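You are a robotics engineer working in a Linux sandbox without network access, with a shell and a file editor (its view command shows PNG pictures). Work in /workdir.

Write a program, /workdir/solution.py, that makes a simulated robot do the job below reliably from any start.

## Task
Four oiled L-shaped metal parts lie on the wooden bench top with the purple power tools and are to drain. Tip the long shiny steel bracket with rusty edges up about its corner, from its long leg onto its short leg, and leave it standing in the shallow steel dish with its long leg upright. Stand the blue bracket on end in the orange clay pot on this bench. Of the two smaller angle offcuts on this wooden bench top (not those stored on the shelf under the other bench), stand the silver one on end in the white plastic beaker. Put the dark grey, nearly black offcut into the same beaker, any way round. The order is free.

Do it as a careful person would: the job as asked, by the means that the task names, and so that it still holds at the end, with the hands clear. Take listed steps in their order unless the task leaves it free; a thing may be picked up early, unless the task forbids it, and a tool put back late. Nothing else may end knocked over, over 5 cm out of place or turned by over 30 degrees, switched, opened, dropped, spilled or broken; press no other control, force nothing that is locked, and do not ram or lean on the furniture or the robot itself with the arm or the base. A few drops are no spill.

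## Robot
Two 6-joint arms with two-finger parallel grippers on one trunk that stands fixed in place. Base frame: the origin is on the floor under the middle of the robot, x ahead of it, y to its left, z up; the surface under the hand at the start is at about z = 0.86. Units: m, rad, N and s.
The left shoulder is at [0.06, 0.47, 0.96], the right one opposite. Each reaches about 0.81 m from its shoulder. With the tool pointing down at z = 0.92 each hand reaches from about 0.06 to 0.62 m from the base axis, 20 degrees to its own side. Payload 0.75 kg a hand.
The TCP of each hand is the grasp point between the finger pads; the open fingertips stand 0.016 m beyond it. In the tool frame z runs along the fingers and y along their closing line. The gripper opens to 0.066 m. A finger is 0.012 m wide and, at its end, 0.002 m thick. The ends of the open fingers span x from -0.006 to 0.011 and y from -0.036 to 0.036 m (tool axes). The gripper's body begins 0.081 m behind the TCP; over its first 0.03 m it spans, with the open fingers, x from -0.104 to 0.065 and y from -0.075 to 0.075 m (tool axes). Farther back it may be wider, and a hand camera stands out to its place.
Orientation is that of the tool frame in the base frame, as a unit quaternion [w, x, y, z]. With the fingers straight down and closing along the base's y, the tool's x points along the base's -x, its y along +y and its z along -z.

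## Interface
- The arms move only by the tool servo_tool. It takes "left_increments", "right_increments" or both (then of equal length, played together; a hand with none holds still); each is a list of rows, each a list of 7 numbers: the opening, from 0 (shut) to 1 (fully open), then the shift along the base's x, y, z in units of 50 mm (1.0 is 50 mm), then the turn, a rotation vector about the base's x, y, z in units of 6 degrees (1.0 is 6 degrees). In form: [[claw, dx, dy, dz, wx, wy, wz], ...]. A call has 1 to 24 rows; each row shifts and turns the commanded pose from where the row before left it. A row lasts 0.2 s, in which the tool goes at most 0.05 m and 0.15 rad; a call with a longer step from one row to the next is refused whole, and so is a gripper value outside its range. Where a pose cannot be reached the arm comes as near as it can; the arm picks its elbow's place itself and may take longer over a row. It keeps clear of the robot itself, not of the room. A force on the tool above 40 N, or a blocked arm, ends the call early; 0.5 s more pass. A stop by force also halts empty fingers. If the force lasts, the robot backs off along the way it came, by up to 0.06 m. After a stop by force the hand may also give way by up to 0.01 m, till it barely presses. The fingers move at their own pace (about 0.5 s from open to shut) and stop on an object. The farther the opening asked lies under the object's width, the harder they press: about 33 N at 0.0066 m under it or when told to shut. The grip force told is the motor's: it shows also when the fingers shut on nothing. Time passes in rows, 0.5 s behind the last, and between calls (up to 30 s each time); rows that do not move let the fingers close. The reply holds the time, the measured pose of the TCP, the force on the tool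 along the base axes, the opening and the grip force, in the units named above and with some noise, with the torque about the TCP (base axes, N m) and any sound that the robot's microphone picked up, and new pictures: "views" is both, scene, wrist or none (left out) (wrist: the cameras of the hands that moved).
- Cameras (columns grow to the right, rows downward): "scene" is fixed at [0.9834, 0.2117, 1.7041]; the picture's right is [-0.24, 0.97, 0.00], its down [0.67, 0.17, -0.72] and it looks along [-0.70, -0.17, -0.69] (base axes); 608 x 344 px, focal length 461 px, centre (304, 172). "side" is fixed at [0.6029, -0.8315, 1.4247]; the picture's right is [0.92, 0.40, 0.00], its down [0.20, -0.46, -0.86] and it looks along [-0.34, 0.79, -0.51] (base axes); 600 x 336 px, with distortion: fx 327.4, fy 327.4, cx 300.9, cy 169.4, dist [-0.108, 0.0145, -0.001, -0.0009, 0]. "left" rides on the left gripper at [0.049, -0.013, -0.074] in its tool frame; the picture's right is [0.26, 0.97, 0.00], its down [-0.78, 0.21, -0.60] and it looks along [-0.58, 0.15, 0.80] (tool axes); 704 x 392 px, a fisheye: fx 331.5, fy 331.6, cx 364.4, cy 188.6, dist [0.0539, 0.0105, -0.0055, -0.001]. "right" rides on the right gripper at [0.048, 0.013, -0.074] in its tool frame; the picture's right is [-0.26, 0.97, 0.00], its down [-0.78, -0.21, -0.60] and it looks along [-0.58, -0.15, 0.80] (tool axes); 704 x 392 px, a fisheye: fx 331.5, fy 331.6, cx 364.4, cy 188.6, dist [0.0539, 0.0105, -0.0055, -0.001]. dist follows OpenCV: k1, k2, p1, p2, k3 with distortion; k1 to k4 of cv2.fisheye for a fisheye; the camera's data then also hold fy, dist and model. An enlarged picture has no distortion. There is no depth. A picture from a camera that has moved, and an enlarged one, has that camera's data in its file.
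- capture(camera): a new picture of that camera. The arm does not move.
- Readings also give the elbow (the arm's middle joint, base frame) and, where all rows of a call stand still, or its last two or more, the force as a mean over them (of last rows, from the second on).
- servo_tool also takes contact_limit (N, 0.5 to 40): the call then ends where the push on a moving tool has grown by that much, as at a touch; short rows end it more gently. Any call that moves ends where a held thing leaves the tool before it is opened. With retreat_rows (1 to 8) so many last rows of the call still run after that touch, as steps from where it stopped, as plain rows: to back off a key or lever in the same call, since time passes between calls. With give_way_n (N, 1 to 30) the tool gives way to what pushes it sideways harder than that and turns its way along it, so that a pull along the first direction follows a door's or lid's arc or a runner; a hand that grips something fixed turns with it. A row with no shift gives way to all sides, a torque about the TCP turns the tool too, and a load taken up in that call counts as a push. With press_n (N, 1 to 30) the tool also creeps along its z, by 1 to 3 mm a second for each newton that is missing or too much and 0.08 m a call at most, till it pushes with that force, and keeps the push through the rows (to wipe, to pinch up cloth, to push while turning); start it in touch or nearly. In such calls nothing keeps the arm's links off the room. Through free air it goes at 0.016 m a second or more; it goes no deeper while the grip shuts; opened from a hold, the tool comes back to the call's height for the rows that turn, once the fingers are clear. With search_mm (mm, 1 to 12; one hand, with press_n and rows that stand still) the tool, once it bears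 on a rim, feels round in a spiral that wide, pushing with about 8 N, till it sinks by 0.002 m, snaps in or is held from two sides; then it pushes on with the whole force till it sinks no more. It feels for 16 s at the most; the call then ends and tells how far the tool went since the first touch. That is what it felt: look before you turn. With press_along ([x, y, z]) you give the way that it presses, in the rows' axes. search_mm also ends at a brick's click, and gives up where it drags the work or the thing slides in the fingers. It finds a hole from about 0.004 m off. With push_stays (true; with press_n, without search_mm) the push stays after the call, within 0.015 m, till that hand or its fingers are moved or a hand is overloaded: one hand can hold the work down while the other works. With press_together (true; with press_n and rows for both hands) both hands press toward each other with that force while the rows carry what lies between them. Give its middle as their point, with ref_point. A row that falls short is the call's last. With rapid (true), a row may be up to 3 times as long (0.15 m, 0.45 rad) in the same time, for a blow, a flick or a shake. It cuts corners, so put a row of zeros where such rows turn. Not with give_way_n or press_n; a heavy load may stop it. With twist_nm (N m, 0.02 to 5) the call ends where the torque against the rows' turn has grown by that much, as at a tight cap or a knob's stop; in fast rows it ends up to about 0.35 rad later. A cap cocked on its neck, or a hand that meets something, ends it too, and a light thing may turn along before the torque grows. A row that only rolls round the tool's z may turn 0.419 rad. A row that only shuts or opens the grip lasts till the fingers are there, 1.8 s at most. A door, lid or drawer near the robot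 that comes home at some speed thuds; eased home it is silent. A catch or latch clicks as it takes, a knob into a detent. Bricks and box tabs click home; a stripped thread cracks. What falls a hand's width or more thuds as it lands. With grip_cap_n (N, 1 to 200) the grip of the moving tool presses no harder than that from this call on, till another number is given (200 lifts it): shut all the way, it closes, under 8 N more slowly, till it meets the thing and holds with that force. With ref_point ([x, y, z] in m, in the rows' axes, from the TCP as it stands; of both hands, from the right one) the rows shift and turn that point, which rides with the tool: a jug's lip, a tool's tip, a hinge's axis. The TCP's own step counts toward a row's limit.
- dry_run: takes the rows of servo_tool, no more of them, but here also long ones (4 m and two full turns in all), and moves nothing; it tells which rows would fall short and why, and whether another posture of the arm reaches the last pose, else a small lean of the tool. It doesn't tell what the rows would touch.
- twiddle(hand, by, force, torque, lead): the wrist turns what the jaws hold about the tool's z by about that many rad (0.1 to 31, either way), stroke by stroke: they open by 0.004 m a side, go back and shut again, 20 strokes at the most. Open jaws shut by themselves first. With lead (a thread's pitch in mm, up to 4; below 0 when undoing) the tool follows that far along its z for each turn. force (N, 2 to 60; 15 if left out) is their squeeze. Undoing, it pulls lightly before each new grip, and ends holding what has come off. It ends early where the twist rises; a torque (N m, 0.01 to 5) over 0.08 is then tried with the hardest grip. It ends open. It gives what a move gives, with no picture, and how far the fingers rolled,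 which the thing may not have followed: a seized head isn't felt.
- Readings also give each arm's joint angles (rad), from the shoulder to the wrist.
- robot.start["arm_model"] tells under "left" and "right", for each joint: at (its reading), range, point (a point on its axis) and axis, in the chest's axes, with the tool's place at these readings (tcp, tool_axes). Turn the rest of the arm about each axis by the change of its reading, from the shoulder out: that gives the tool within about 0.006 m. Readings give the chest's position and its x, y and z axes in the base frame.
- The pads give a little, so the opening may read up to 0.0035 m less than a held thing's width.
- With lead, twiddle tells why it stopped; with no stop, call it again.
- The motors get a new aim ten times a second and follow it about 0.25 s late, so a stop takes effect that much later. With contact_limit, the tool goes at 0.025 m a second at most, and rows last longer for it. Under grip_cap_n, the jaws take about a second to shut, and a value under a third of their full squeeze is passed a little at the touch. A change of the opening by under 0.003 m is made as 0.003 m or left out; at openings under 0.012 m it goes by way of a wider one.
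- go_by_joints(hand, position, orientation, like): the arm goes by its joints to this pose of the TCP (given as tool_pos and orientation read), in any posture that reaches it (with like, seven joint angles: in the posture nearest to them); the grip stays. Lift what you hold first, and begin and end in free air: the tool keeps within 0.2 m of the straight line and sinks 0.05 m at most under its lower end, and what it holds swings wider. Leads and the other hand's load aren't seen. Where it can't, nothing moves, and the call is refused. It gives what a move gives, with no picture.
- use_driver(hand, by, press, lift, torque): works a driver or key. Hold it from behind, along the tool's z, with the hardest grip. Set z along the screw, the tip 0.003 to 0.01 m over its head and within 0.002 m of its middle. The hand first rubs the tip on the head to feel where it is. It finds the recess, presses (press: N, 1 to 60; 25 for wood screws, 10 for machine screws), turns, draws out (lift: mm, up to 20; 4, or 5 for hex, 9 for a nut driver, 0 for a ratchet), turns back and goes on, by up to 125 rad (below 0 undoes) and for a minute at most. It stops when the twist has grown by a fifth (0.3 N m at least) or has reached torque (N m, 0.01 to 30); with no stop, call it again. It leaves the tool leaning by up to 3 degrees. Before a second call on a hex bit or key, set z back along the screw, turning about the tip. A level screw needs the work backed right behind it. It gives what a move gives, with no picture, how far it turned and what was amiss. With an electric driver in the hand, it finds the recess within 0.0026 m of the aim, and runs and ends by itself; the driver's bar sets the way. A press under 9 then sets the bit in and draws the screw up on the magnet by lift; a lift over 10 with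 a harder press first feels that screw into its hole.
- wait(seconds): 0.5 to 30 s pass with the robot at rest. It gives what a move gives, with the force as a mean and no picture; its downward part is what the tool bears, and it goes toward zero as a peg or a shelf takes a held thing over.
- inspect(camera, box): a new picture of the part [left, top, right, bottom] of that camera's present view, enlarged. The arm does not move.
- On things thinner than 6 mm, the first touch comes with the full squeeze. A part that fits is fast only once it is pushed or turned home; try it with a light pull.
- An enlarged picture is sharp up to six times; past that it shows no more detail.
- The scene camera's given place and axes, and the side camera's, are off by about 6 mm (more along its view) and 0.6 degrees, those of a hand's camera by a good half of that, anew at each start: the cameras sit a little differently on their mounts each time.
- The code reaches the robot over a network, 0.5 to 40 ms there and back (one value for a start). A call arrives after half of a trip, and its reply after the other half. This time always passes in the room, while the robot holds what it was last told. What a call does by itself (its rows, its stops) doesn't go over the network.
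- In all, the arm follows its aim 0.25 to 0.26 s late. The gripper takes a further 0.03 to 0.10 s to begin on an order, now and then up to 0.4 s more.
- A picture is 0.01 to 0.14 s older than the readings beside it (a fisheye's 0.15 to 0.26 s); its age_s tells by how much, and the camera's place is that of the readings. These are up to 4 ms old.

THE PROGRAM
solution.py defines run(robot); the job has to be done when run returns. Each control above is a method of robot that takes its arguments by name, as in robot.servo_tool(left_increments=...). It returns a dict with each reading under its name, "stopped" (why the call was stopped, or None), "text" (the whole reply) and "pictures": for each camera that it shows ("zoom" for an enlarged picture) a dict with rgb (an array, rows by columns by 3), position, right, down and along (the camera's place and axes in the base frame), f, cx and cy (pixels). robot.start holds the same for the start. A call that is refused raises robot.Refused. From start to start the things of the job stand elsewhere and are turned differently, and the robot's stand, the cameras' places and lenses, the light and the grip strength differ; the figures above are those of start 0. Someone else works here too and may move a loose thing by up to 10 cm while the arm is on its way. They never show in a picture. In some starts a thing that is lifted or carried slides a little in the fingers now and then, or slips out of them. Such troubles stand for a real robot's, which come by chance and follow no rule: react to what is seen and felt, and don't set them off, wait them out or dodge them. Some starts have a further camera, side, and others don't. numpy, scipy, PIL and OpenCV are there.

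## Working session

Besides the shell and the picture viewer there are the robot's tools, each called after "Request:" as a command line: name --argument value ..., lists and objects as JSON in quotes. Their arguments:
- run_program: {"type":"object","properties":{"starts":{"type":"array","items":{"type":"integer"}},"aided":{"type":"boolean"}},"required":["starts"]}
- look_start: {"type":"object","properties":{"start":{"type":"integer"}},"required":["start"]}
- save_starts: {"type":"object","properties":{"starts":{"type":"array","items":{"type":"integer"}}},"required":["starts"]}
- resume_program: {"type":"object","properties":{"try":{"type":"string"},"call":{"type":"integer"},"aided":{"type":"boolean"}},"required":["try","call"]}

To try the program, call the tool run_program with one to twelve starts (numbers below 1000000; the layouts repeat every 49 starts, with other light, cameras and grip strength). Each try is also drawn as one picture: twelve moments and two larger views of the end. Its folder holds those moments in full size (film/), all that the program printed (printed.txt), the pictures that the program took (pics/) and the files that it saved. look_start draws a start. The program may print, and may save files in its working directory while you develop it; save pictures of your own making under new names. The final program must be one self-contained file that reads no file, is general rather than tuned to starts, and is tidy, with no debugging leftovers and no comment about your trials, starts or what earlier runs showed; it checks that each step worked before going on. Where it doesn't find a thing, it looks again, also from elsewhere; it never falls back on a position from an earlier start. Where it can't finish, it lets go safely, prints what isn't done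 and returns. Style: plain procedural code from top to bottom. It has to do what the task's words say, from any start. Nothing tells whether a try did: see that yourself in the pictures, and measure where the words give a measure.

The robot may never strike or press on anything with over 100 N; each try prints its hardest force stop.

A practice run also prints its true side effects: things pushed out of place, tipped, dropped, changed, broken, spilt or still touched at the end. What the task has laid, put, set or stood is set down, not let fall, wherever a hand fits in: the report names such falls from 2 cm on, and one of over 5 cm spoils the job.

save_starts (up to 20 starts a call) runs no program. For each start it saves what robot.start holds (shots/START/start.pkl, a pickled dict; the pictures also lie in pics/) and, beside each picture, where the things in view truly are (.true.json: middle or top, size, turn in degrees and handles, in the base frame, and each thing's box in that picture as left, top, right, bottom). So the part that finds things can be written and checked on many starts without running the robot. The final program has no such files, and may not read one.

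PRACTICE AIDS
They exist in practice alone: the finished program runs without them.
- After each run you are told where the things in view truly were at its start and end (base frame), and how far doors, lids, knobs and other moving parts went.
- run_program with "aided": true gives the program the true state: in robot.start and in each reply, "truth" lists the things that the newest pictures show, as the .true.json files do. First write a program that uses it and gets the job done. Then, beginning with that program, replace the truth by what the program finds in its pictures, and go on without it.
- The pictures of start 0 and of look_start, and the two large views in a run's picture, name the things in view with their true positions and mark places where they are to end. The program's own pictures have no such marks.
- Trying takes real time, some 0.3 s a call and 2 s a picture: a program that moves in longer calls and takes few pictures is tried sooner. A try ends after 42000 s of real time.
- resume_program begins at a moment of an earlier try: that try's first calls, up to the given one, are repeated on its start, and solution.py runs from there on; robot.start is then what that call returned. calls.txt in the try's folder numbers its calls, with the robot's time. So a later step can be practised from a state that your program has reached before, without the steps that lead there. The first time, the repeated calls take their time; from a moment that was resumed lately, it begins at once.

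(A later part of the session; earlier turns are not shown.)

```bash
cd /workdir; cat src/3_sight.py
```

```text
# ---------------------------------------------------------------- pictures

def new_view(w, camera, picture):
    """A picture with its camera's data and, for each colour, how well each pixel has it."""
    image = cv2.GaussianBlur(picture["rgb"].astype(np.float32), (0, 0), 0.7)
    logs = np.log(image + 8)
    red, yellow, light = logs[..., 0] - logs[..., 1], logs[..., 1] - logs[..., 2], logs.mean(-1)
    wood = (red > 0.12) & (red < 0.45) & (yellow > 0.28) & (yellow < 0.7) & (light > 4.2)
    light = light - (np.median(light[wood]) if wood.sum() > 500 else 5.0)
    plain = ramp(red, -0.25, -0.13) * ramp(yellow, -0.2, -0.1)
    colours = {
        "grey": plain * ramp(red + yellow, 0.42, 0.2) * ramp(light, -0.8, -0.45),
        "dark": plain * ramp(red + yellow, 0.65, 0.4) * ramp(light, -0.15, -0.45),
        "blue": ramp(red, -0.06, -0.18) * ramp(yellow, -0.05, -0.15),
        "clay": ramp(red, 0.35, 0.55) * ramp(yellow, 0.0, 0.15),
        "purple": ramp(red, 0.1, 0.25) * ramp(yellow, -0.08, -0.2),
        "pale": ramp(light, 0.08, 0.28) * ramp(yellow, 0.12, 0.22),
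    }
    colours["steel"] = np.maximum(colours["grey"], colours["clay"])
    axes = Rotation.from_matrix(np.array([picture[k] for k in ("right", "down", "along")]).T)
    frame = pose(axes.as_matrix(), picture["position"])
    if camera in HANDS:
        frame = inv(read_tool(w, camera)) @ frame
    return Record(camera=camera, picture=picture, image=image, colours=colours, frame=frame,
                  frozen=None, arms=None)


def camera_at(w, view, x=None):
    if view.frozen is not None:
        return view.frozen
    x = w.x if x is None else x
    frame = twist(x[..., SLOT[view.camera]], view.frame[:3, 3]) @ view.frame
    return tool_at(w, view.camera, x=x) @ frame if view.camera in HANDS else frame


def project(picture, points):
    """The pixels of points that are given in the camera's frame."""
    radius, depth = np.hypot(points[..., 0], points[..., 1]) + 1e-12, points[..., 2]
    angle, k = np.arctan2(radius, depth), picture.get("dist")
    if picture.get("model") == "fisheye":
        reach = angle * np.polyval([k[3], k[2], k[1], k[0], 1], angle ** 2)
    else:
        reach = np.tan(np.minimum(angle, 1.2))
        if k is not None:
            reach = reach * np.polyval([k[4], k[1], k[0], 1], reach ** 2)
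    flat = points[..., :2] * np.where(angle < 1.3, reach / radius, 1e3 / radius)[..., None]
    focal = (picture["f"], picture.get("fy", picture["f"]))
    return flat * focal + (picture["cx"] - 0.5, picture["cy"] - 0.5)


def in_picture(picture, pixels, border=4):
    size = np.array(picture["rgb"].shape[1::-1])
    return ((pixels > border) & (pixels < size - 1 - border)).all(-1)


def sample(image, pixels):
    return cv2.remap(image, pixels.astype(np.float32), None, cv2.INTER_LINEAR)


def hidden(w, view, points, but=None):
    """Which points the robot, the bench's outfit or the known things hide in a view."""
    eye = camera_at(w, view)[:3, 3]
    if view.arms is None:
        view.arms = [solid for hand in HANDS for solid in arm_solids(w, hand)]
    out = behind_blocks(view.arms, eye, points, 0.0015 if view.camera in HANDS else 0.004)
    for name in w.things:
        frame = where(w, name)
        if name == but:
            continue
        if name in CUPS:
            out |= behind_wall(name, apply(inv(frame), eye), apply(inv(frame), points))
        elif name in PARTS:
            out |= behind_blocks(part_blocks(name, frame), eye, points, 0.001)
        else:
            out |= behind_blocks(blocks(OUTFIT, frame), eye, points, 0.001)
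    return out


# ---------------------------------------------------------------- outlines

def prism_edges(front, back, step):
    """Points on the edges of a prism: place, direction, and for the two faces that meet
    there the outward normal and the direction into the face."""
    rows, count = [], len(front)
    cap = unit(np.cross(front, np.roll(front, -1, 0)).sum(0))
    cap *= np.sign(cap @ (front[0] - back[0]))
    spin = np.sign(np.cross(front, np.roll(front, -1, 0)).sum(0) @ cap)
    along, deep = unit(np.roll(front, -1, 0) - front), unit(back - front)
    sides = spin * unit(np.cross(deep, along))
    for i in range(count):
        j = (i + 1) % count
        inward = spin * np.cross(cap, along[i])
        for start, end, faces in (
                (front[i], back[i], (sides[i], along[i], sides[i - 1], -along[i - 1])),
                (front[i], front[j], (sides[i], deep[i], cap, inward)),
                (back[i], back[j], (sides[i], -deep[i], -cap, inward))):
            n = max(1, round(norm(end - start) / step))
            rows += [(start + (end - start) * (k + 0.5) / n, (end - start) / n, *faces) for k in range(n)]
    return np.array(rows)


def part_edges(name):
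    a, b, width, t = PARTS[name]
    profile = np.array([(0, 0, 0), (a, 0, 0), (a, 0, t), (t, 0, t), (t, 0, b), (0, 0, b)])
    return prism_edges(profile - (0, width / 2, 0), profile + (0, width / 2, 0), 0.003)


def finger_outline(opening):
    """The edges of the open fingers' inner faces, as their own camera sees them."""
    corners = np.array([(-0.0113, 0.0021, -0.015), (-0.0019, 0, 0.0165),
                        (0.0083, 0, 0.0165), (0.0183, 0.0021, -0.015)]) + (0, opening / 2, 0)
    rows = []
    for start, end, count in zip(corners, corners[1:], (16, 8, 16)):
        points = np.linspace(start, end, count + 2)[1:-1]
        rows += [(point, points[1] - points[0], corners.mean(0) + (0, 0.01, 0) - point) for point in points]
    return np.vstack([rows, np.multiply(rows, (1, -1, 1))])


def barrel_edges():
    circle = np.roll(turn(2, np.arange(16) * np.pi / 8)[..., 0], 1, axis=1)
    return np.vstack([prism_edges(apply(frame, front * circle - (half[0], 0, 0)),
                                  apply(frame, 0.028 * circle + (half[0], 0, 0)), 0.006)
                      for (frame, half, _), front in zip(blocks(BARRELS), (0.025, 0.028))])


def batten_edges():
    middle, half, _, _ = BATTEN
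    top = middle + np.array([(-1, -1, 1), (1, -1, 1), (1, 1, 1), (-1, 1, 1)]) * half
    return prism_edges(top, top - 1e-4 * UP, 0.005)


EDGES = {name: part_edges(name) for name in PARTS}
EDGES.update(purple=barrel_edges(), pale=batten_edges())


def prism_outline(edges, eye, counted=True):
    """The edge points between a (counted) face that the eye sees and one that it doesn't."""
    first, second = ((((eye - edges[:, :1]) * edges[:, [2, 4]]).sum(2) > 0) & counted).T
    inward = np.where(first[:, None], edges[:, 3], edges[:, 5])
    return np.stack([edges[:, 0], edges[:, 1], inward], 1)[first != second]


def part_outline(name, eye, up):
    """The outline of the faces that show a part's colour, and that of its other faces: bare
    metal mirrors the wood, unless it faces upward or mirrors a leg that does."""
    edges, solids = EDGES[name], part_blocks(name)
    normals = edges[:, [2, 4]]
    inner = np.isclose((normals * edges[:, :1]).sum(2), PARTS[name][3])
    lit = (normals @ up > 0.4) | (inner & (max(up[0], up[2]) > 0.7)) | (name == "blue")
    found = []
    for rows in (prism_outline(edges, eye, lit), prism_outline(edges, eye)):
        found.append(rows[~behind_blocks(solids, eye, rows[:, 0], -0.0002)])
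    backed = [behind_blocks(solids, 2 * rows[:, 0] - eye, rows[:, 0], -0.0002) for rows in found]
    rim = [(np.abs(rows[:, None, 0] - found[1][:, 0]).max(2) < 1e-6).any(1) for rows in found]
    return [rows[~(a & b)] for rows, a, b in zip(found, backed, rim)]


def cup_outline(name, eye, step=0.004):
    """The rim, the sides and the near half of the foot."""
    def ring(radius, z, angles, inward):
        out = turn(2, angles)[..., 0]
        return np.stack([radius * out + z * UP, step * np.cross(UP, out), inward * UP - out], 1)

    profile, facing = CUPS[name].profile, np.arctan2(eye[1], eye[0])
    rows = [ring(*profile[-1], np.arange(0, 2 * np.pi, step / profile[-1][0]), 0)]
    for (r0, z0), (r1, z1) in zip(profile, profile[1:]):
        slope = (r1 - r0) / (z1 - z0)
        cosine = (r0 + slope * (eye[2] - z0)) / norm(eye[:2])
        if abs(cosine) >= 1 or name == "dish" or z1 - z0 < step:
            continue
        half = np.arccos(cosine)
        if z0 == 0:
            rows.append(ring(r0, 0, facing + np.arange(-half, half, step / r0), 1))
        for out in turn(2, [facing - half, facing + half])[..., 0]:
            rows.append([((r0 + slope * (z - z0)) * out + z * UP, step * (slope * out + UP), -out)
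                         for z in np.arange(z0 + step, z1 - step / 2, step)])
    return np.vstack(rows)


def outline(w, view, name, colour):
    """The outline that a thing (or a hand's fingertips) should show in a view: pixels,
    outward normals, weights, and how the pixels move with each unknown."""
    steps = w.x + 1e-5 * np.vstack([np.zeros(len(w.x)), np.eye(len(w.x))])
    relative = inv(camera_at(w, view, steps)) @ where(w, name, steps)
    frame, eye, mirrors = relative[0], inv(relative[0])[:3, 3], np.zeros((0, 3, 3))
    if name in HANDS:
        rows = finger_outline(w.reply[name + "_width"])
    elif name in CUPS:
        rows = cup_outline(name, eye)
    elif name == "bench":
        rows = prism_outline(EDGES[colour], eye)
        if colour == "pale":
            rows = rows[~behind_blocks(blocks(OUTFIT[1:]), eye, rows[:, 0], 0.0)]
    else:
        rows, mirrors = part_outline(name, eye, where(w, name)[2, :3])
    rows, coloured = np.vstack([rows, mirrors]), np.arange(len(rows) + len(mirrors)) < len(rows)
    pixels = project(view.picture, apply(frame, rows[:, 0]))
    keep = coloured | (norm(pixels[:, None] - pixels[coloured], axis=2).min(1, initial=9) > 4)
    keep &= in_picture(view.picture, pixels)
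    if name not in HANDS:
        keep &= ~hidden(w, view, apply(where(w, name), rows[:, 0]), name)
    if keep.sum() < 3:
        return None
    rows, points, pixels, coloured = rows[keep], rows[keep, 0], pixels[keep], coloured[keep]
    slope = np.stack([project(view.picture, apply(frame, points + 1e-5 * e)) - pixels
                      for e in np.eye(3)], -1) / 1e-5
    tangent, inward = (np.einsum("nij,nj->ni", slope, rows[:, k]) for k in (1, 2))
    normals = unit(tangent)[:, ::-1] * (1, -1)
    normals *= -np.sign((normals * inward).sum(1))[:, None]
    change = (inv(frame) @ relative[1:] - np.eye(4)) / 1e-5
    about = middle_of(name)
    motion = np.vstack([(change[:, :3, 3] + change[:, :3, :3] @ about).T,
                        change[:, 2, 1], change[:, 0, 2], change[:, 1, 0]])
    flow = np.concatenate([slope, np.cross((points - about)[:, None], slope)], -1)
    trust = np.where(coloured, 1, 0.4)
    return Record(view=view, name=name, pixels=pixels, normals=normals, flow=flow, motion=motion,
                  weight=trust * np.minimum(norm(tangent, axis=1) / 4, 1), coloured=coloured,
                  length=trust * norm(rows[:, 1], axis=1), colour=view.colours[colour])


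def outlines(w, views, names):
    kinds = [(name, COLOUR.get(name, "dark")) for name in names] + [("bench", "pale")] * ("bench" in names)
    found = [outline(w, view, name, colour) for view in views for name, colour in kinds]
    return [line for line in found if line]


def nearest_edges(line, radius):
    """For each outline point, how far along its normal the best edge lies, and how good it is."""
    offsets = np.arange(-radius - 3, radius + 3.1, 0.5)
    pixels = line.pixels[:, None] + line.normals[:, None] * offsets[:, None]
    tangent = (line.normals[:, ::-1] * (1, -1))[:, None]
    values = sum(sample(line.view.image, pixels + k * tangent) for k in (-1.5, 0, 1.5)) / 3
    slope = norm(values[:, 2:] - values[:, :-2], axis=2)
    before, here, after = slope[:, 4:-6], slope[:, 5:-5], slope[:, 6:-4]
    colour = sample(line.colour, pixels)
    inside = np.max([colour[:, k:k - 12] for k in (1, 2, 3, 4)], 0)
    inside = np.maximum(inside, 0.6 * ~line.coloured[:, None])
    outside, offsets = np.mean([colour[:, k:k - 12] for k in (9, 10, 11)], 0), offsets[6:-6]
    quality = here / (here + 12) * (0.15 + inside) * (1 - 0.6 * outside) * (here >= before) * (here > after)
    best = np.arange(len(quality)), (quality * np.exp(-0.5 * (offsets / radius) ** 2)).argmax(1)
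    bend = np.minimum(before[best] - 2 * here[best] + after[best], -1e-6)
    return offsets[best[1]] + np.clip(0.25 * (before[best] - after[best]) / bend, -0.5, 0.5), quality[best]


def support(w, views, name):
    """How much of a thing's outline is in sight (m), and what share of it the pictures show."""
    seen = shown = 0.0
    for line in outlines(w, views, [name]):
        offset, quality = nearest_edges(line, 3)
        seen += line.length.sum()
        shown += (line.length * ramp(quality, 0.05, 0.35) * ramp(np.abs(offset), 2.5, 1.0)).sum()
    return seen, shown / max(seen, 1e-6)


# ---------------------------------------------------------------- fitting

def align(w, views, names, mean):
    """Try errors for those that lay the outlines on their colours: at random and ever finer,
    then along each direction in which the outlines can still slide."""
    values, vectors = np.linalg.eigh(w.cov)
    root = vectors * np.sqrt(np.maximum(values, 0))
    best = np.linalg.lstsq(root, w.x - mean, rcond=1e-6)[0]
    for scale in (1.2, 0.6, 0.3, 0.15, 0.0, 0.0):
        lines = outlines(w, views, names)
        flows = [line.flow[::2] @ (line.motion @ root) for line in lines]
        across = [np.einsum("ni,nij->nj", line.normals[::2], flow) for line, flow in zip(lines, flows)]
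        strength, directions = np.linalg.eigh(sum((a.T @ a / len(a) for a in across), np.zeros_like(root)))
        directions = directions[:, strength > 1].T
        if not len(directions):
            return
        steps = (scale * w.random.standard_normal((600, len(directions))) if scale
                 else np.kron(np.linspace(-2.5, 2.5, 41)[:, None], np.eye(len(directions))))
        steps = np.vstack([np.zeros(len(directions)), steps]) @ directions
        score = -0.25 * ((best + steps) ** 2).sum(1)
        for line, flow in zip(lines, flows):
            moved = line.pixels[::2, None] + np.swapaxes(flow @ steps.T, 1, 2)
            gap = np.clip(0.4 * scale * np.sqrt((flow ** 2).sum(-1).mean()), 2, 8)
            soft, out = cv2.GaussianBlur(line.colour, (0, 0), gap * 0.7), gap * line.normals[::2, None]
            score += line.weight[::2] @ (sample(soft, moved - out) - sample(soft, moved + out))
        best = best + steps[score.argmax()]
        w.x = mean + root @ best


def refine(w, views, names, mean, radii=(6, 4, 3, 2, 2)):
    """Pull the outlines onto the edges in the pictures. Gives the new covariance."""
    floor = np.diag([0.0004 ** 2] * 3 + [(0.3 * DEG) ** 2] * 3)
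    cov = w.cov
    for radius in radii:
        edges = [(line, *nearest_edges(line, radius)) for line in outlines(w, views, names)]
        start = w.x
        for _ in range(3):
            information, pull = np.zeros_like(w.cov), np.zeros_like(w.x)
            for line, offset, quality in edges:
                slope = np.einsum("ni,nij->nj", line.normals, line.flow)
                miss = offset - slope @ (line.motion @ (w.x - start))
                weight = line.weight * quality * (quality > 0.1) / (1 + (miss / (0.4 * radius)) ** 2) ** 2
                normal = (slope.T * weight) @ slope
                soften = line.motion.T @ inv(np.eye(6) + normal @ floor)
                information += soften @ normal @ line.motion
                pull += soften @ ((slope.T * weight) @ offset + normal @ line.motion @ (start - mean))
            cov = np.linalg.solve(np.eye(len(mean)) + w.cov @ information, w.cov)
            w.x = mean + cov @ pull
    return (cov + cov.T) / 2


def resting_poses(name):
    """The rotations in which a thing can rest on the bench, the usual one first."""
    if name not in PARTS:
        return [np.eye(3)]
    roof = turn(1, np.pi - np.arctan2(PARTS[name][1], PARTS[name][0]))
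    others = [turn(0, np.pi / 2), turn(0, -np.pi / 2), turn(1, -np.pi / 2)]
    return [np.eye(3), roof] + (others if name in BRACKETS else others[:1])


def template(name, rotation):
    """A thing's pose at rest about the origin, points of its colour, and points around it."""
    if name == "bench":
        inside, ring = [], []
        for frame, half, _ in blocks(BARRELS):
            along = np.linspace(0.008 - half[0], half[0] - 0.008, 8)
            inside.append(apply(frame, grid(along, [-0.015, 0.015], [0.0])))
            ring += [apply(frame, grid(along, [-0.042, 0.042], [0.0])),
                     apply(frame, grid([-half[0] - 0.025, half[0] + 0.025], [-0.015, 0, 0.015], [0.0]))]
        return np.eye(4), np.vstack(inside), np.vstack(ring)
    if name in CUPS:
        (r0, _), (r1, height) = CUPS[name].profile[0], CUPS[name].profile[-1]
        circle = turn(2, np.arange(16) * np.pi / 8)[..., 0]
        rim = height * UP
        inside = [0.8 * r0 * circle + 0.01 * UP, (r1 - 0.006) * circle + rim, 0.5 * r1 * circle + rim]
        return np.eye(4), np.vstack(inside), np.vstack([(r1 + 0.01) * circle + rim, (r1 + 0.005) * circle])
    points = block_points(part_blocks(name), 0.01) @ rotation.T
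    frame = pose(rotation, -np.append((points.min(0) + points.max(0))[:2] / 2, points[:, 2].min()))
    solids = part_blocks(name, frame)
    inside = block_points([(f, np.maximum(half - 0.005, 0), 0) for f, half, _ in solids], 0.012)
    ring = grid(np.arange(-0.11, 0.111, 0.01), np.arange(-0.11, 0.111, 0.01), [0.0])
    shadow = np.min([block_distance(solids, ring + z * UP) for z in np.arange(0, 0.05, 0.004)], 0)
    return frame, inside, ring[np.abs(shadow - 0.012) < 0.0055]


def on_bench(w, points, margin):
    local = apply(inv(where(w, "bench")), points)[..., :2]
    return ((local > np.add(FREE_TOP[0], margin)) & (local < np.subtract(FREE_TOP[1], margin))).all(-1)


def has_room(w, name, frame):
    """Whether a thing could be there: on the top, and not inside another."""
    if name == "bench":
        return True
    points = apply(frame, PART_POINTS[name] if name in PARTS else template(name, None)[1])
    others = obstacles(w, None, [name] + [part for part in PARTS if GOAL[part] == name])
    gaps = np.min([distance(others, points[:, None])]
                  + [norm(points[:, :2] - cup[:2, 3], axis=1) - 0.035 for _, cup in others.cups], 0)
    return on_bench(w, points.mean(0), 0.0) and (gaps < 0.004).mean() < 0.12


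def end_for_end(name, frame):
    return twist(np.append(np.zeros(3), np.pi * UP), apply(frame, middle_of(name))) @ frame


def likely_poses(w, views, name, rotations, count):
    """Slide a thing's template over the top and give the poses at which its colour fits best."""
    cell, pad = 0.004, 80
    xs, ys = np.arange(0.12, 0.86, cell), np.arange(-0.76, 0.76, cell)
    cells = grid(xs, ys, [BENCH_Z]).reshape(len(xs), len(ys), 3)
    layers = {}

    def layer(level):
        if level not in layers:
            points, total, weights = cells + 0.01 * level * UP, 0, 0.3
            for view in views:
                pixels = project(view.picture, apply(inv(camera_at(w, view)), points))
                rough = points[1::3, 1::3]
                clear = ~hidden(w, view, rough.reshape(-1, 3), name).reshape(rough.shape[:2])
                weight = cv2.resize(np.float32(clear), pixels.shape[1::-1]) * in_picture(view.picture, pixels)
                total, weights = total + weight * sample(view.colours[COLOUR[name]], pixels), weights + weight
            layers[level] = np.pad((total + 0.1) / weights, pad)
        return layers[level]

    def mean_at(points):
        steps = np.round(points / (cell, cell, 0.01)).astype(int) + (pad, pad, 0)
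        return sum(layer(k)[i:i + len(xs), j:j + len(ys)] for i, j, k in steps) / len(steps)

    allowed = on_bench(w, cells, 0.0) if name != "bench" else 1
    peaks = []
    for rotation in rotations:
        frame, inside, ring = template(name, rotation)
        for yaw in np.arange(0, 360, 7.5) * DEG if name in PARTS else [0.0]:
            spin = turn(2, yaw)
            score = np.float32((mean_at(inside @ spin.T) - 0.7 * mean_at(ring @ spin.T)) * allowed)
            tops = np.argwhere((score == cv2.dilate(score, np.ones((9, 9)))) & (score > 0.1))
            peaks += [(score[i, j], pose(spin, cells[i, j]) @ frame)
                      for i, j in sorted(tops, key=lambda top: -score[tuple(top)])[:4]]
    chosen, corners = [], 0.05 * np.eye(3)
    peaks.sort(key=lambda peak: -peak[0])
    for score, frame in peaks:
        if len(chosen) >= count or (chosen and score < 0.45 * peaks[0][0]):
            break
        if (all(np.abs(apply(frame, corners) - apply(other, corners)).max() > 0.025 for other in chosen)
                and has_room(w, name, frame)):
            chosen += [frame] + [end_for_end(name, frame)] * (name in PARTS)
    return chosen


def evidence(w, views, name):
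    seen, share = support(w, views, name)
    return seen * (share - 0.35)


def search(w, views, name, rotations):
    """Look all over the top for a thing. If it shows better somewhere than where it was
    thought to be, it is noted there. Tells whether that was so."""
    spread = SQUARE if name == "bench" else LYING
    kept = w.x, w.cov, dict(w.things)
    best, winner = max(evidence(w, views, name) * 1.1 + 0.02, 0.04) if name in w.things else 0.04, None
    for frame in likely_poses(w, views, name, rotations, 10 if name in PARTS else 4):
        w.x, w.cov = kept[0].copy(), kept[1].copy()
        set_thing(w, name, frame, spread)
        mean = w.x.copy()
        align(w, views, [name], mean)
        refine(w, views, [name], mean, (4, 3, 2))
        score = evidence(w, views, name)
        if score > best and has_room(w, name, where(w, name)):
            best, winner = score, where(w, name)
    w.x, w.cov, w.things = kept
    if winner is not None:
        set_thing(w, name, winner, spread)
    return winner is not None


def update(w, views, names):
    """Fit the named things and the cameras to new pictures, and keep the result."""
    mean = w.x.copy()
    align(w, views, names, mean)
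    w.cov = refine(w, views, names, mean)
    for name, thing in w.things.items():
        frame = twist(w.x[SLOT[name]], thing.about) @ thing.frame
        w.things[name] = Record(frame=frame, hand=thing.hand,
                                about=thing.about if thing.hand else apply(frame, middle_of(name)))
        w.x[SLOT[name]] = 0




def fit_fingers(w, view):
    """Learn how a hand's camera sits on its mount from where it sees the open fingers."""
    hand, kept = view.camera, (w.x.copy(), w.cov.copy(), dict(w.things))
    if w.arms[hand].sighted or w.reply[hand + "_width"] < 0.06:
        return
    for _ in range(3):
        update(w, [view], [hand])
        w.arms[hand].sighted = support(w, [view], hand)[1] > 0.65
        if w.arms[hand].sighted:
            return
        w.x, w.cov, w.things = kept[0].copy(), kept[1].copy(), dict(kept[2])
```

```bash
cd /workdir; cat src/4_plan.py
```

```text
# ---------------------------------------------------------------- clearance and reach

def tool_spheres():
    """The gripper as spheres (x, y, z, radius), and points on one finger."""
    spheres = []
    for frame, half, _ in blocks(GRIPPER):
        radius = half.min()
        points = block_points([(frame, half - radius, 0)], 1.3 * radius)
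        spheres.append(np.column_stack([points, np.full(len(points), 1.2 * radius + 0.002)]))
    finger = []
    for z in (0.0165, 0.011, 0.005, -0.002, -0.010, -0.019, -0.030, -0.042, -0.056, -0.070):
        x0, x1, y0, y1 = finger_section(z)
        finger.append(grid([x0, x1] if z > 0 else [x0, (x0 + x1) / 2, x1], [y0, y1], [z]))
    return np.vstack(spheres), np.vstack(finger)


BODY, FINGER_POINTS = tool_spheres()
PART_POINTS = {name: block_points(part_blocks(name), 0.011) for name in PARTS}
PART_POINTS = {name: points[np.unique(np.round(points / 0.006), axis=0, return_index=True)[1]]
               for name, points in PART_POINTS.items()}


def obstacles(w, hand, without=()):
    """The boxes and the cups that a hand has to keep clear of."""
    solids = blocks(OUTFIT, where(w, "bench")) + blocks(STAND)
    for other in HANDS:
        if hand and other != hand:
            solids += [(frame, half, rounding + 0.02) for frame, half, rounding in arm_solids(w, other)]
    names = [name for name in w.things if name not in without and not w.things[name].hand]
    solids += [solid for name in names if name in PARTS for solid in part_blocks(name, where(w, name))]
    return Record(solids=solids, cups=[(name, where(w, name)) for name in names if name in CUPS])


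def distance(room, points, radii=0.0):
    """For each set of points, how near it comes to an obstacle (up to 4 cm)."""
    low, high = points.min(-2) - np.max(radii) - 0.04, points.max(-2) + np.max(radii) + 0.04
    best = np.full(len(points), 0.04)
    for solid in room.solids:
        reach = np.abs(solid[0][:3, :3]) @ solid[1] + solid[2]
        near = ((low < solid[0][:3, 3] + reach) & (high > solid[0][:3, 3] - reach)).all(-1)
        if near.any():
            best[near] = np.minimum(best[near], (block_distance([solid], points[near]) - radii).min(-1))
    for name, frame in room.cups:
        near = ((low < frame[:3, 3] + (0.06, 0.06, 0.14)) & (high > frame[:3, 3] - 0.06)).all(-1)
        if near.any():
            best[near] = np.minimum(best[near], (wall_distance(name, frame, points[near]) - radii).min(-1))
    return best


def hand_clearance(room, hand, tools, opening):
    finger = FINGER_POINTS + (0, opening / 2, 0)
    body = apply(tools, BODY[:, :3])
    wrist, elbow = apply(tools, (0, 0, -WRIST)), forward(hand, inverse(hand, tools))[1]
    forearm = wrist[:, None] + (elbow - wrist)[:, None] * np.linspace(0, 0.7, 6)[:, None]
    return np.min([distance(room, apply(tools, np.vstack([finger, finger * (1, -1, 1)]))),
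                   distance(room, body, BODY[:, 3]), distance(room, forearm, 0.042),
                   (body[..., 2] - BODY[:, 3]).min(-1) - BENCH_Z + 0.003], 0)


def tightness(clearance):
    """The cost of a narrow gap."""
    return np.where(clearance < 0.002, np.inf, 8 * ramp(clearance, 0.016, 0) ** 3)


def strain(joints):
    """The cost of being near a joint's limit, a stretched arm or a straight wrist."""
    margin = np.minimum(joints - JOINT_LOW, JOINT_HIGH - joints)
    return np.where(margin.min(-1) < 0, np.inf, 1.5 * (ramp(margin, 0.25, 0) ** 2).sum(-1))


def sequence_costs(w, room, hand, sequences, opening):
    """The cost of each row of tool poses that the arm is to pass through in turn."""
    joints = joints_for(w, hand, sequences)
    costs = strain(joints).max(-1)
    costs[np.abs(np.diff(joints, axis=1)).max((1, 2), initial=0) > 1.2] = np.inf
    clearance = np.full(len(costs), 0.04)
    for k in range(sequences.shape[1]):
        live = np.isfinite(costs) & (clearance >= 0.002)
        if live.any():
            clearance[live] = np.minimum(clearance[live], hand_clearance(room, hand, sequences[live, k], opening))
    return costs + tightness(clearance)


def in_hand_view(points):
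    """Whether a hand's camera sees points that are given in the tool's frame."""
    ray = points - HAND_CAMERA
    angle = np.arctan2(-ray[..., 0], ray[..., 2])
    return (angle > 9 * DEG) & (angle < 65 * DEG)


# ---------------------------------------------------------------- grips and placings

def foot_frame(name, gripped):
    """A frame in the middle of the end that a part will stand on, with z toward the grip."""
    _, b, width, _ = PARTS[name]
    if name in BRACKETS:
        return pose(turn(1, np.pi / 2), (0, 0, b / 2))
    end = np.sign(gripped[1])
    return pose(turn(0, -end * np.pi / 2), (0.013, -end * width / 2, 0.013))


def hover_height(cup):
    return CUPS[cup].profile[-1][1] - CUPS[cup].seat + (0.016 if cup == "dish" else 0.025)


def release_opening(width):
    return min(width + (0.026 if width > 0.01 else 0.013), FULL_OPENING)


def withdrawn(tools):
    """Where the opened hand goes from a part that it has stood up."""
    return raised(tools @ pose(position=(0, 0, -0.03)), 0.025)


def placings(w, hand, name, grips, width):
    """For each grip on one end of a part, the cost of the best way to stand the part in its
    cup, and the part's pose there in the cup's frame."""
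    cup, foot = GOAL[name], foot_frame(name, grips[0, :3, 3])
    offsets = 0.021 * turn(2, np.arange(8) * np.pi / 4)[..., 0] if cup == "beaker" else np.zeros((1, 3))
    feet = pose(turn(2, np.arange(0, 360, 10) * DEG)[:, None], offsets + CUPS[cup].seat * UP)
    stood = feet.reshape(-1, 4, 4) @ inv(foot)
    parts, lift = where(w, cup) @ stood, hover_height(cup)
    room = obstacles(w, None, [name] + [cup] * (name in BRACKETS))
    fit = np.min([distance(room, apply(raised(parts, h), PART_POINTS[name])) for h in (0, lift / 2, lift)], 0)
    costs = tightness(fit + (0.004 if cup == "beaker" else 0))[:, None]
    costs = costs + 1.5 * ~in_hand_view(apply(inv(grips), foot[:3, 3]))
    good = np.isfinite(costs)
    if good.any():
        tools = (parts[:, None] @ grips)[good]
        sequences = np.stack([raised(tools, lift), raised(tools, lift / 2), tools, withdrawn(tools)], 1)
        costs[good] += sequence_costs(w, obstacles(w, None, [name]), hand, sequences, release_opening(width))
        costs[good] += 0.08 * np.abs(joints_for(w, hand, tools) - w.arms[hand].aim).sum(-1)
    return costs.min(0), stood[costs.argmin(0)]


def pinches(name, frame, for_standing):
    """Grips on the faces of a leg that points up, as the tool's poses in the part's frame,
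    and their costs. To stand a part on end, it is taken at one end with the hand leaning."""
    found = []
    for leg, normal in enumerate((2, 0)):
        if abs(frame[2, normal]) > 0.25:
            continue
        corners = apply(frame, block_points(part_blocks(name)[leg:leg + 1], 1))
        for sign in (-1, 1):
            inward = sign * unit(np.cross(UP, frame[:3, normal]))
            span, top = corners @ inward, corners[:, 2].max()
            for lean in np.arange(15, 51, 5) * DEG if for_standing else np.arange(-45, 51, 15) * DEG:
                depth = min(np.ptp(corners[:, 2]) - 0.009, 0.026) - 0.0055 * abs(np.sin(lean))
                if for_standing:
                    options = [(span.min() + inset + 0.012 * np.sin(lean), cost + 1.5 * ramp(lean, 40 * DEG, 10 * DEG))
                               for inset, cost in ((0.015, 0.0), (0.009, 0.7))]
                else:
                    options = [(span.mean() + share * np.ptp(span) + 0.01 * np.sin(lean), abs(share) + lean ** 2)
                               for share in ((-0.3, 0, 0.3) if np.ptp(span) > 0.1 else (0,))]
                for along, cost in options:
                    point = corners.mean(0) + (along - span.mean()) * inward
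                    point[2] = top - depth
                    found.append((inv(frame) @ tool_pose(point, np.arctan2(inward[1], inward[0]), lean), cost))
    return np.array([grip for grip, _ in found]).reshape(-1, 4, 4), np.array([cost for _, cost in found])


def above(tools):
    """The pose from which a hand comes straight down onto a grip."""
    return raised(tools, np.maximum(BENCH_Z + 0.066 - apply(tools, FINGERTIP)[..., 2], 0.04))


def approach_costs(w, hand, name, frame, tools, width):
    """For each pose that grips a part that lies so, its cost and the opening to come down with."""
    room = obstacles(w, None, [name])
    room.solids += part_blocks(name, frame)
    sequences = np.stack([tools, raised(tools, 0.02), above(tools)], 1)
    openings = width + np.array([0.022, 0.013] if width > 0.01 else [0.027, 0.017])
    costs = np.array([sequence_costs(w, room, hand, sequences, opening) for opening in openings])
    return costs.min(0), openings[costs.argmin(0)]


def tipping_holds(name, frame):
    """Where the fingers can close across a part near one end, so that it swivels between them:
    the point and the closing direction in the part's frame, the width there, and a cost."""
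    a, _, width, t = PARTS[name]
    if name in BRACKETS:
        axis, across = ((0, 1, 0), width) if abs(frame[2, 1]) < 0.3 else ((0, 0, 1), t)
        return [((a - inset, 0, t / 2), axis, across, cost) for inset, cost in ((0.024, 0.0), (0.016, 0.3))]
    if frame[2, 0] < -0.5 and frame[2, 2] < -0.5:
        return [((a / 2, end * (width / 2 - 0.014), a / 2), unit(np.array([1, 0, -1])), a * np.sqrt(2), 0.0)
                for end in (-1, 1)]
    return []


def tipping_arc(name, frame, point, axis, slide, shares):
    """A part's poses as it is tipped upright about its far end, which may slide a little;
    the angles by which it has turned then, and the direction in which it tips."""
    along, axis = frame[:3, :3] @ foot_frame(name, point)[:3, 2], unit(frame[:3, :3] @ axis * (1, 1, 0))
    axis = axis if axis @ np.cross(along, UP) > -0.1 else -axis
    ahead, corners = np.cross(axis, UP), apply(frame, block_points(part_blocks(name), 1))
    low = corners[corners[:, 2] < corners[:, 2].min() + 0.0015]
    angles = np.asarray(shares) * np.arctan2(-along @ ahead, along[2])
    six = np.hstack([np.outer(slide * (np.cos(angles) - 1), ahead), np.outer(angles, axis)])
    return twist(six, low[(low @ ahead).argmax()]) @ frame, angles, ahead


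def swivel_point(lean, on_top):
    """The point between the fingers about which a part swivels; for one that lies flat on
    the top, it is at the corner of the fingertips that touches the top."""
    return FINGERTIP + np.multiply.outer(on_top * np.tanh(lean / (8 * DEG)), (0.004, 0, 0)) \
        - (0, 0, 0.0025 if on_top else 0.007)


def tipping_tools(points, angles, ahead, facing, first, last):
    """The poses of the hand that tips a part, for stacks of first and last leans. The part
    swivels first, while its weight helps most; then the hand turns along with it."""
    first, last = np.asarray(first)[..., None], np.asarray(last)[..., None]
    leans = last + facing * np.minimum(angles[-1] - angles, facing * (first - last))
    anchor = swivel_point(first, points[0, 2] < BENCH_Z + 0.012)
    return tool_pose(points, np.arctan2(facing * ahead[1], facing * ahead[0]), leans, anchor)


def best_tipping(w, hand, name, frame, placing_costs):
    """The best way to tip a part upright and to carry it so into its cup, or None."""
    leans, room, best = np.arange(-60, 61, 10) * DEG, obstacles(w, None, [name]), None
    for slide in (0.0, 0.04, 0.08):
        for point, axis, width, extra in tipping_holds(name, frame):
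            parts, angles, ahead = tipping_arc(name, frame, point, axis, slide, np.linspace(0, 1, 7))
            gaps = distance(room, apply(np.concatenate([parts[2:], raised(parts[-1:], 0.02)]), PART_POINTS[name]))
            overhang = not on_bench(w, apply(parts[-1], foot_frame(name, point)[:3, 3]), 0.005)
            base = extra + tightness(gaps.min() + 0.004) + (20 * slide + 4 * overhang) * (1 if name == "steel" else 0.4)
            points = apply(parts, point)
            for facing in (1, -1):
                if base >= (best.cost if best else np.inf):
                    break
                ends = tipping_tools(points, angles, ahead, facing, leans, leans)
                finish = placing_costs(inv(parts[-1]) @ ends[:, -1], width)
                start, openings = approach_costs(w, hand, name, frame, ends[:, 0], width)
                swivel = angles[-1] - facing * (leans[:, None] - leans)
                costs = base + start[:, None] + finish + 0.5 * swivel + 2 * ramp(swivel, 50 * DEG, 90 * DEG) ** 2
                i, j = np.nonzero((costs < (best.cost if best else np.inf)) & (swivel > -5 * DEG)
                                  & (swivel < angles[-1] + DEG) & (np.abs(leans) < 51 * DEG)[:, None])
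                if not len(i):
                    continue
                tools = tipping_tools(points, angles, ahead, facing, leans[i], leans[j])
                sequences = np.concatenate([tools, raised(tools[:, -1:], 0.02)], 1)
                costs = costs[i, j] + sequence_costs(w, room, hand, sequences, width)
                k = costs.argmin()
                if costs[k] < (best.cost if best else np.inf):
                    best = Record(cost=costs[k], hand=hand, name=name, kind="tip", width=width,
                                  grip=inv(frame) @ tools[k, 0], opening=openings[i[k]], point=point, axis=axis,
                                  slide=slide, facing=facing, first=leans[i[k]], last=leans[j[k]])
    return best


def best_pick(w, hand, name, frame, known):
    """The best way for a hand to take a part that lies so and stand it in its cup, or None.
    The costs of placing are remembered in known."""
    def placing_costs(grips, width):
        key = (hand, name, *np.round(grips[0, :3, :3].ravel(), 1), *np.round(grips[0, :3, 3], 2))
        if key not in known:
            known[key] = placings(w, hand, name, grips, width)[0]
        return known[key]

    if max(norm(place[:2, 3] - SHOULDER[hand][:2]) for place in (frame, where(w, GOAL[name]))) > 0.82:
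        return None
    if tipping_holds(name, frame):
        return best_tipping(w, hand, name, frame, placing_costs)
    (grips, extra), width, best = pinches(name, frame, True), PARTS[name][3], None
    if not len(grips):
        return None
    costs, openings = approach_costs(w, hand, name, frame, frame @ grips, width)
    for k in np.argsort(costs + extra):
        if costs[k] + extra[k] + 0.8 >= (best.cost if best else np.inf):
            break
        cost = costs[k] + extra[k] + placing_costs(grips[k:k + 1], width)[0]
        if cost < (best.cost if best else np.inf):
            best = Record(cost=cost, hand=hand, name=name, kind="stand", width=width,
                          grip=grips[k], opening=openings[k])
    return best


def cheapest(plans):
    return min((plan for plan in plans if plan), key=lambda plan: plan.cost, default=None)


def free_spots(w, name, frame):
    """Poses like this one all over the bare top, with room around them, the nearest first."""
    (x0, y0), (x1, y1) = FREE_TOP
    x, y, yaw = grid(np.arange(x0 + 0.03, x1, 0.03), np.arange(y0 + 0.2, y1 - 0.1, 0.035), np.arange(-180, 180, 20) * DEG).T
    middle = apply(frame, middle_of(name)) * (1, 1, 0)
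    places = apply(where(w, "bench"), np.column_stack([x, y, 0 * x])) * (1, 1, 0)
    spots = pose(turn(2, yaw), places) @ pose(position=-middle) @ frame
    effort = 3 * norm(places - middle, axis=1) + 0.3 * np.abs(yaw)
    good = on_bench(w, apply(spots, block_points(part_blocks(name), 1)), 0.012).all(1) & (effort < 2)
    good[good] = distance(obstacles(w, None, [name]), apply(spots[good], PART_POINTS[name][::2])) > 0.022
    order = np.argsort(effort[good])
    return spots[good][order], effort[good][order]


def best_shift(w, name, known):
    """The best way to lay a part where a hand can take it better, or None."""
    frame, width = where(w, name), PARTS[name][3]
    grips, extra = pinches(name, frame, False)
    extra = extra + 3 * (name == "steel")
    if not len(grips):
        return None
    spots, effort = free_spots(w, name, frame)
    ways = []
    for hand in HANDS:
        costs, openings = approach_costs(w, hand, name, frame, frame @ grips, width)
        ways += [(costs[k] + extra[k], hand, grips[k], openings[k]) for k in np.argsort(costs + extra)[:5]
                 if np.isfinite(costs[k])]
    if not ways or not len(spots):
        return None
    lay = np.array([cost + strain(joints_for(w, hand, np.stack([spots @ grip, above(spots @ grip)]))).max(0)
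                    for cost, hand, grip, _ in ways])
    order = np.argsort(effort + lay.min(0) + 1.5 * w.random.random(len(spots)))
    best = None
    for count, k in enumerate(order[:160]):
        if not np.isfinite(lay[:, k].min()) or (best and count > 25 and (best.cost < 5 or count > 80)):
            break
        then = cheapest(best_pick(w, hand, name, spots[k], known) for hand in HANDS)
        if not then or (best and then.cost + effort[k] >= best.cost):
            continue
        for cost, hand, grip, opening in ways:
            cost += then.cost + effort[k] + approach_costs(w, hand, name, spots[k], spots[k:k + 1] @ grip, width)[0][0]
            if np.isfinite(cost) and (not best or cost < best.cost):
                best = Record(cost=cost, hand=hand, name=name, kind="shift", width=width,
                              grip=grip, opening=opening, spot=spots[k])
    return best


def next_plan(w, names):
    """What to do next: stand a part that is easy to take, or else lay one better."""
    known = {}
    best = cheapest(best_pick(w, hand, name, where(w, name), known) for name in names for hand in HANDS)
    if best and best.cost < 5:
        return best
    shift = cheapest(best_shift(w, name, known) for name in names)
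    return shift if shift and (not best or shift.cost + 1.5 < best.cost) else best
```

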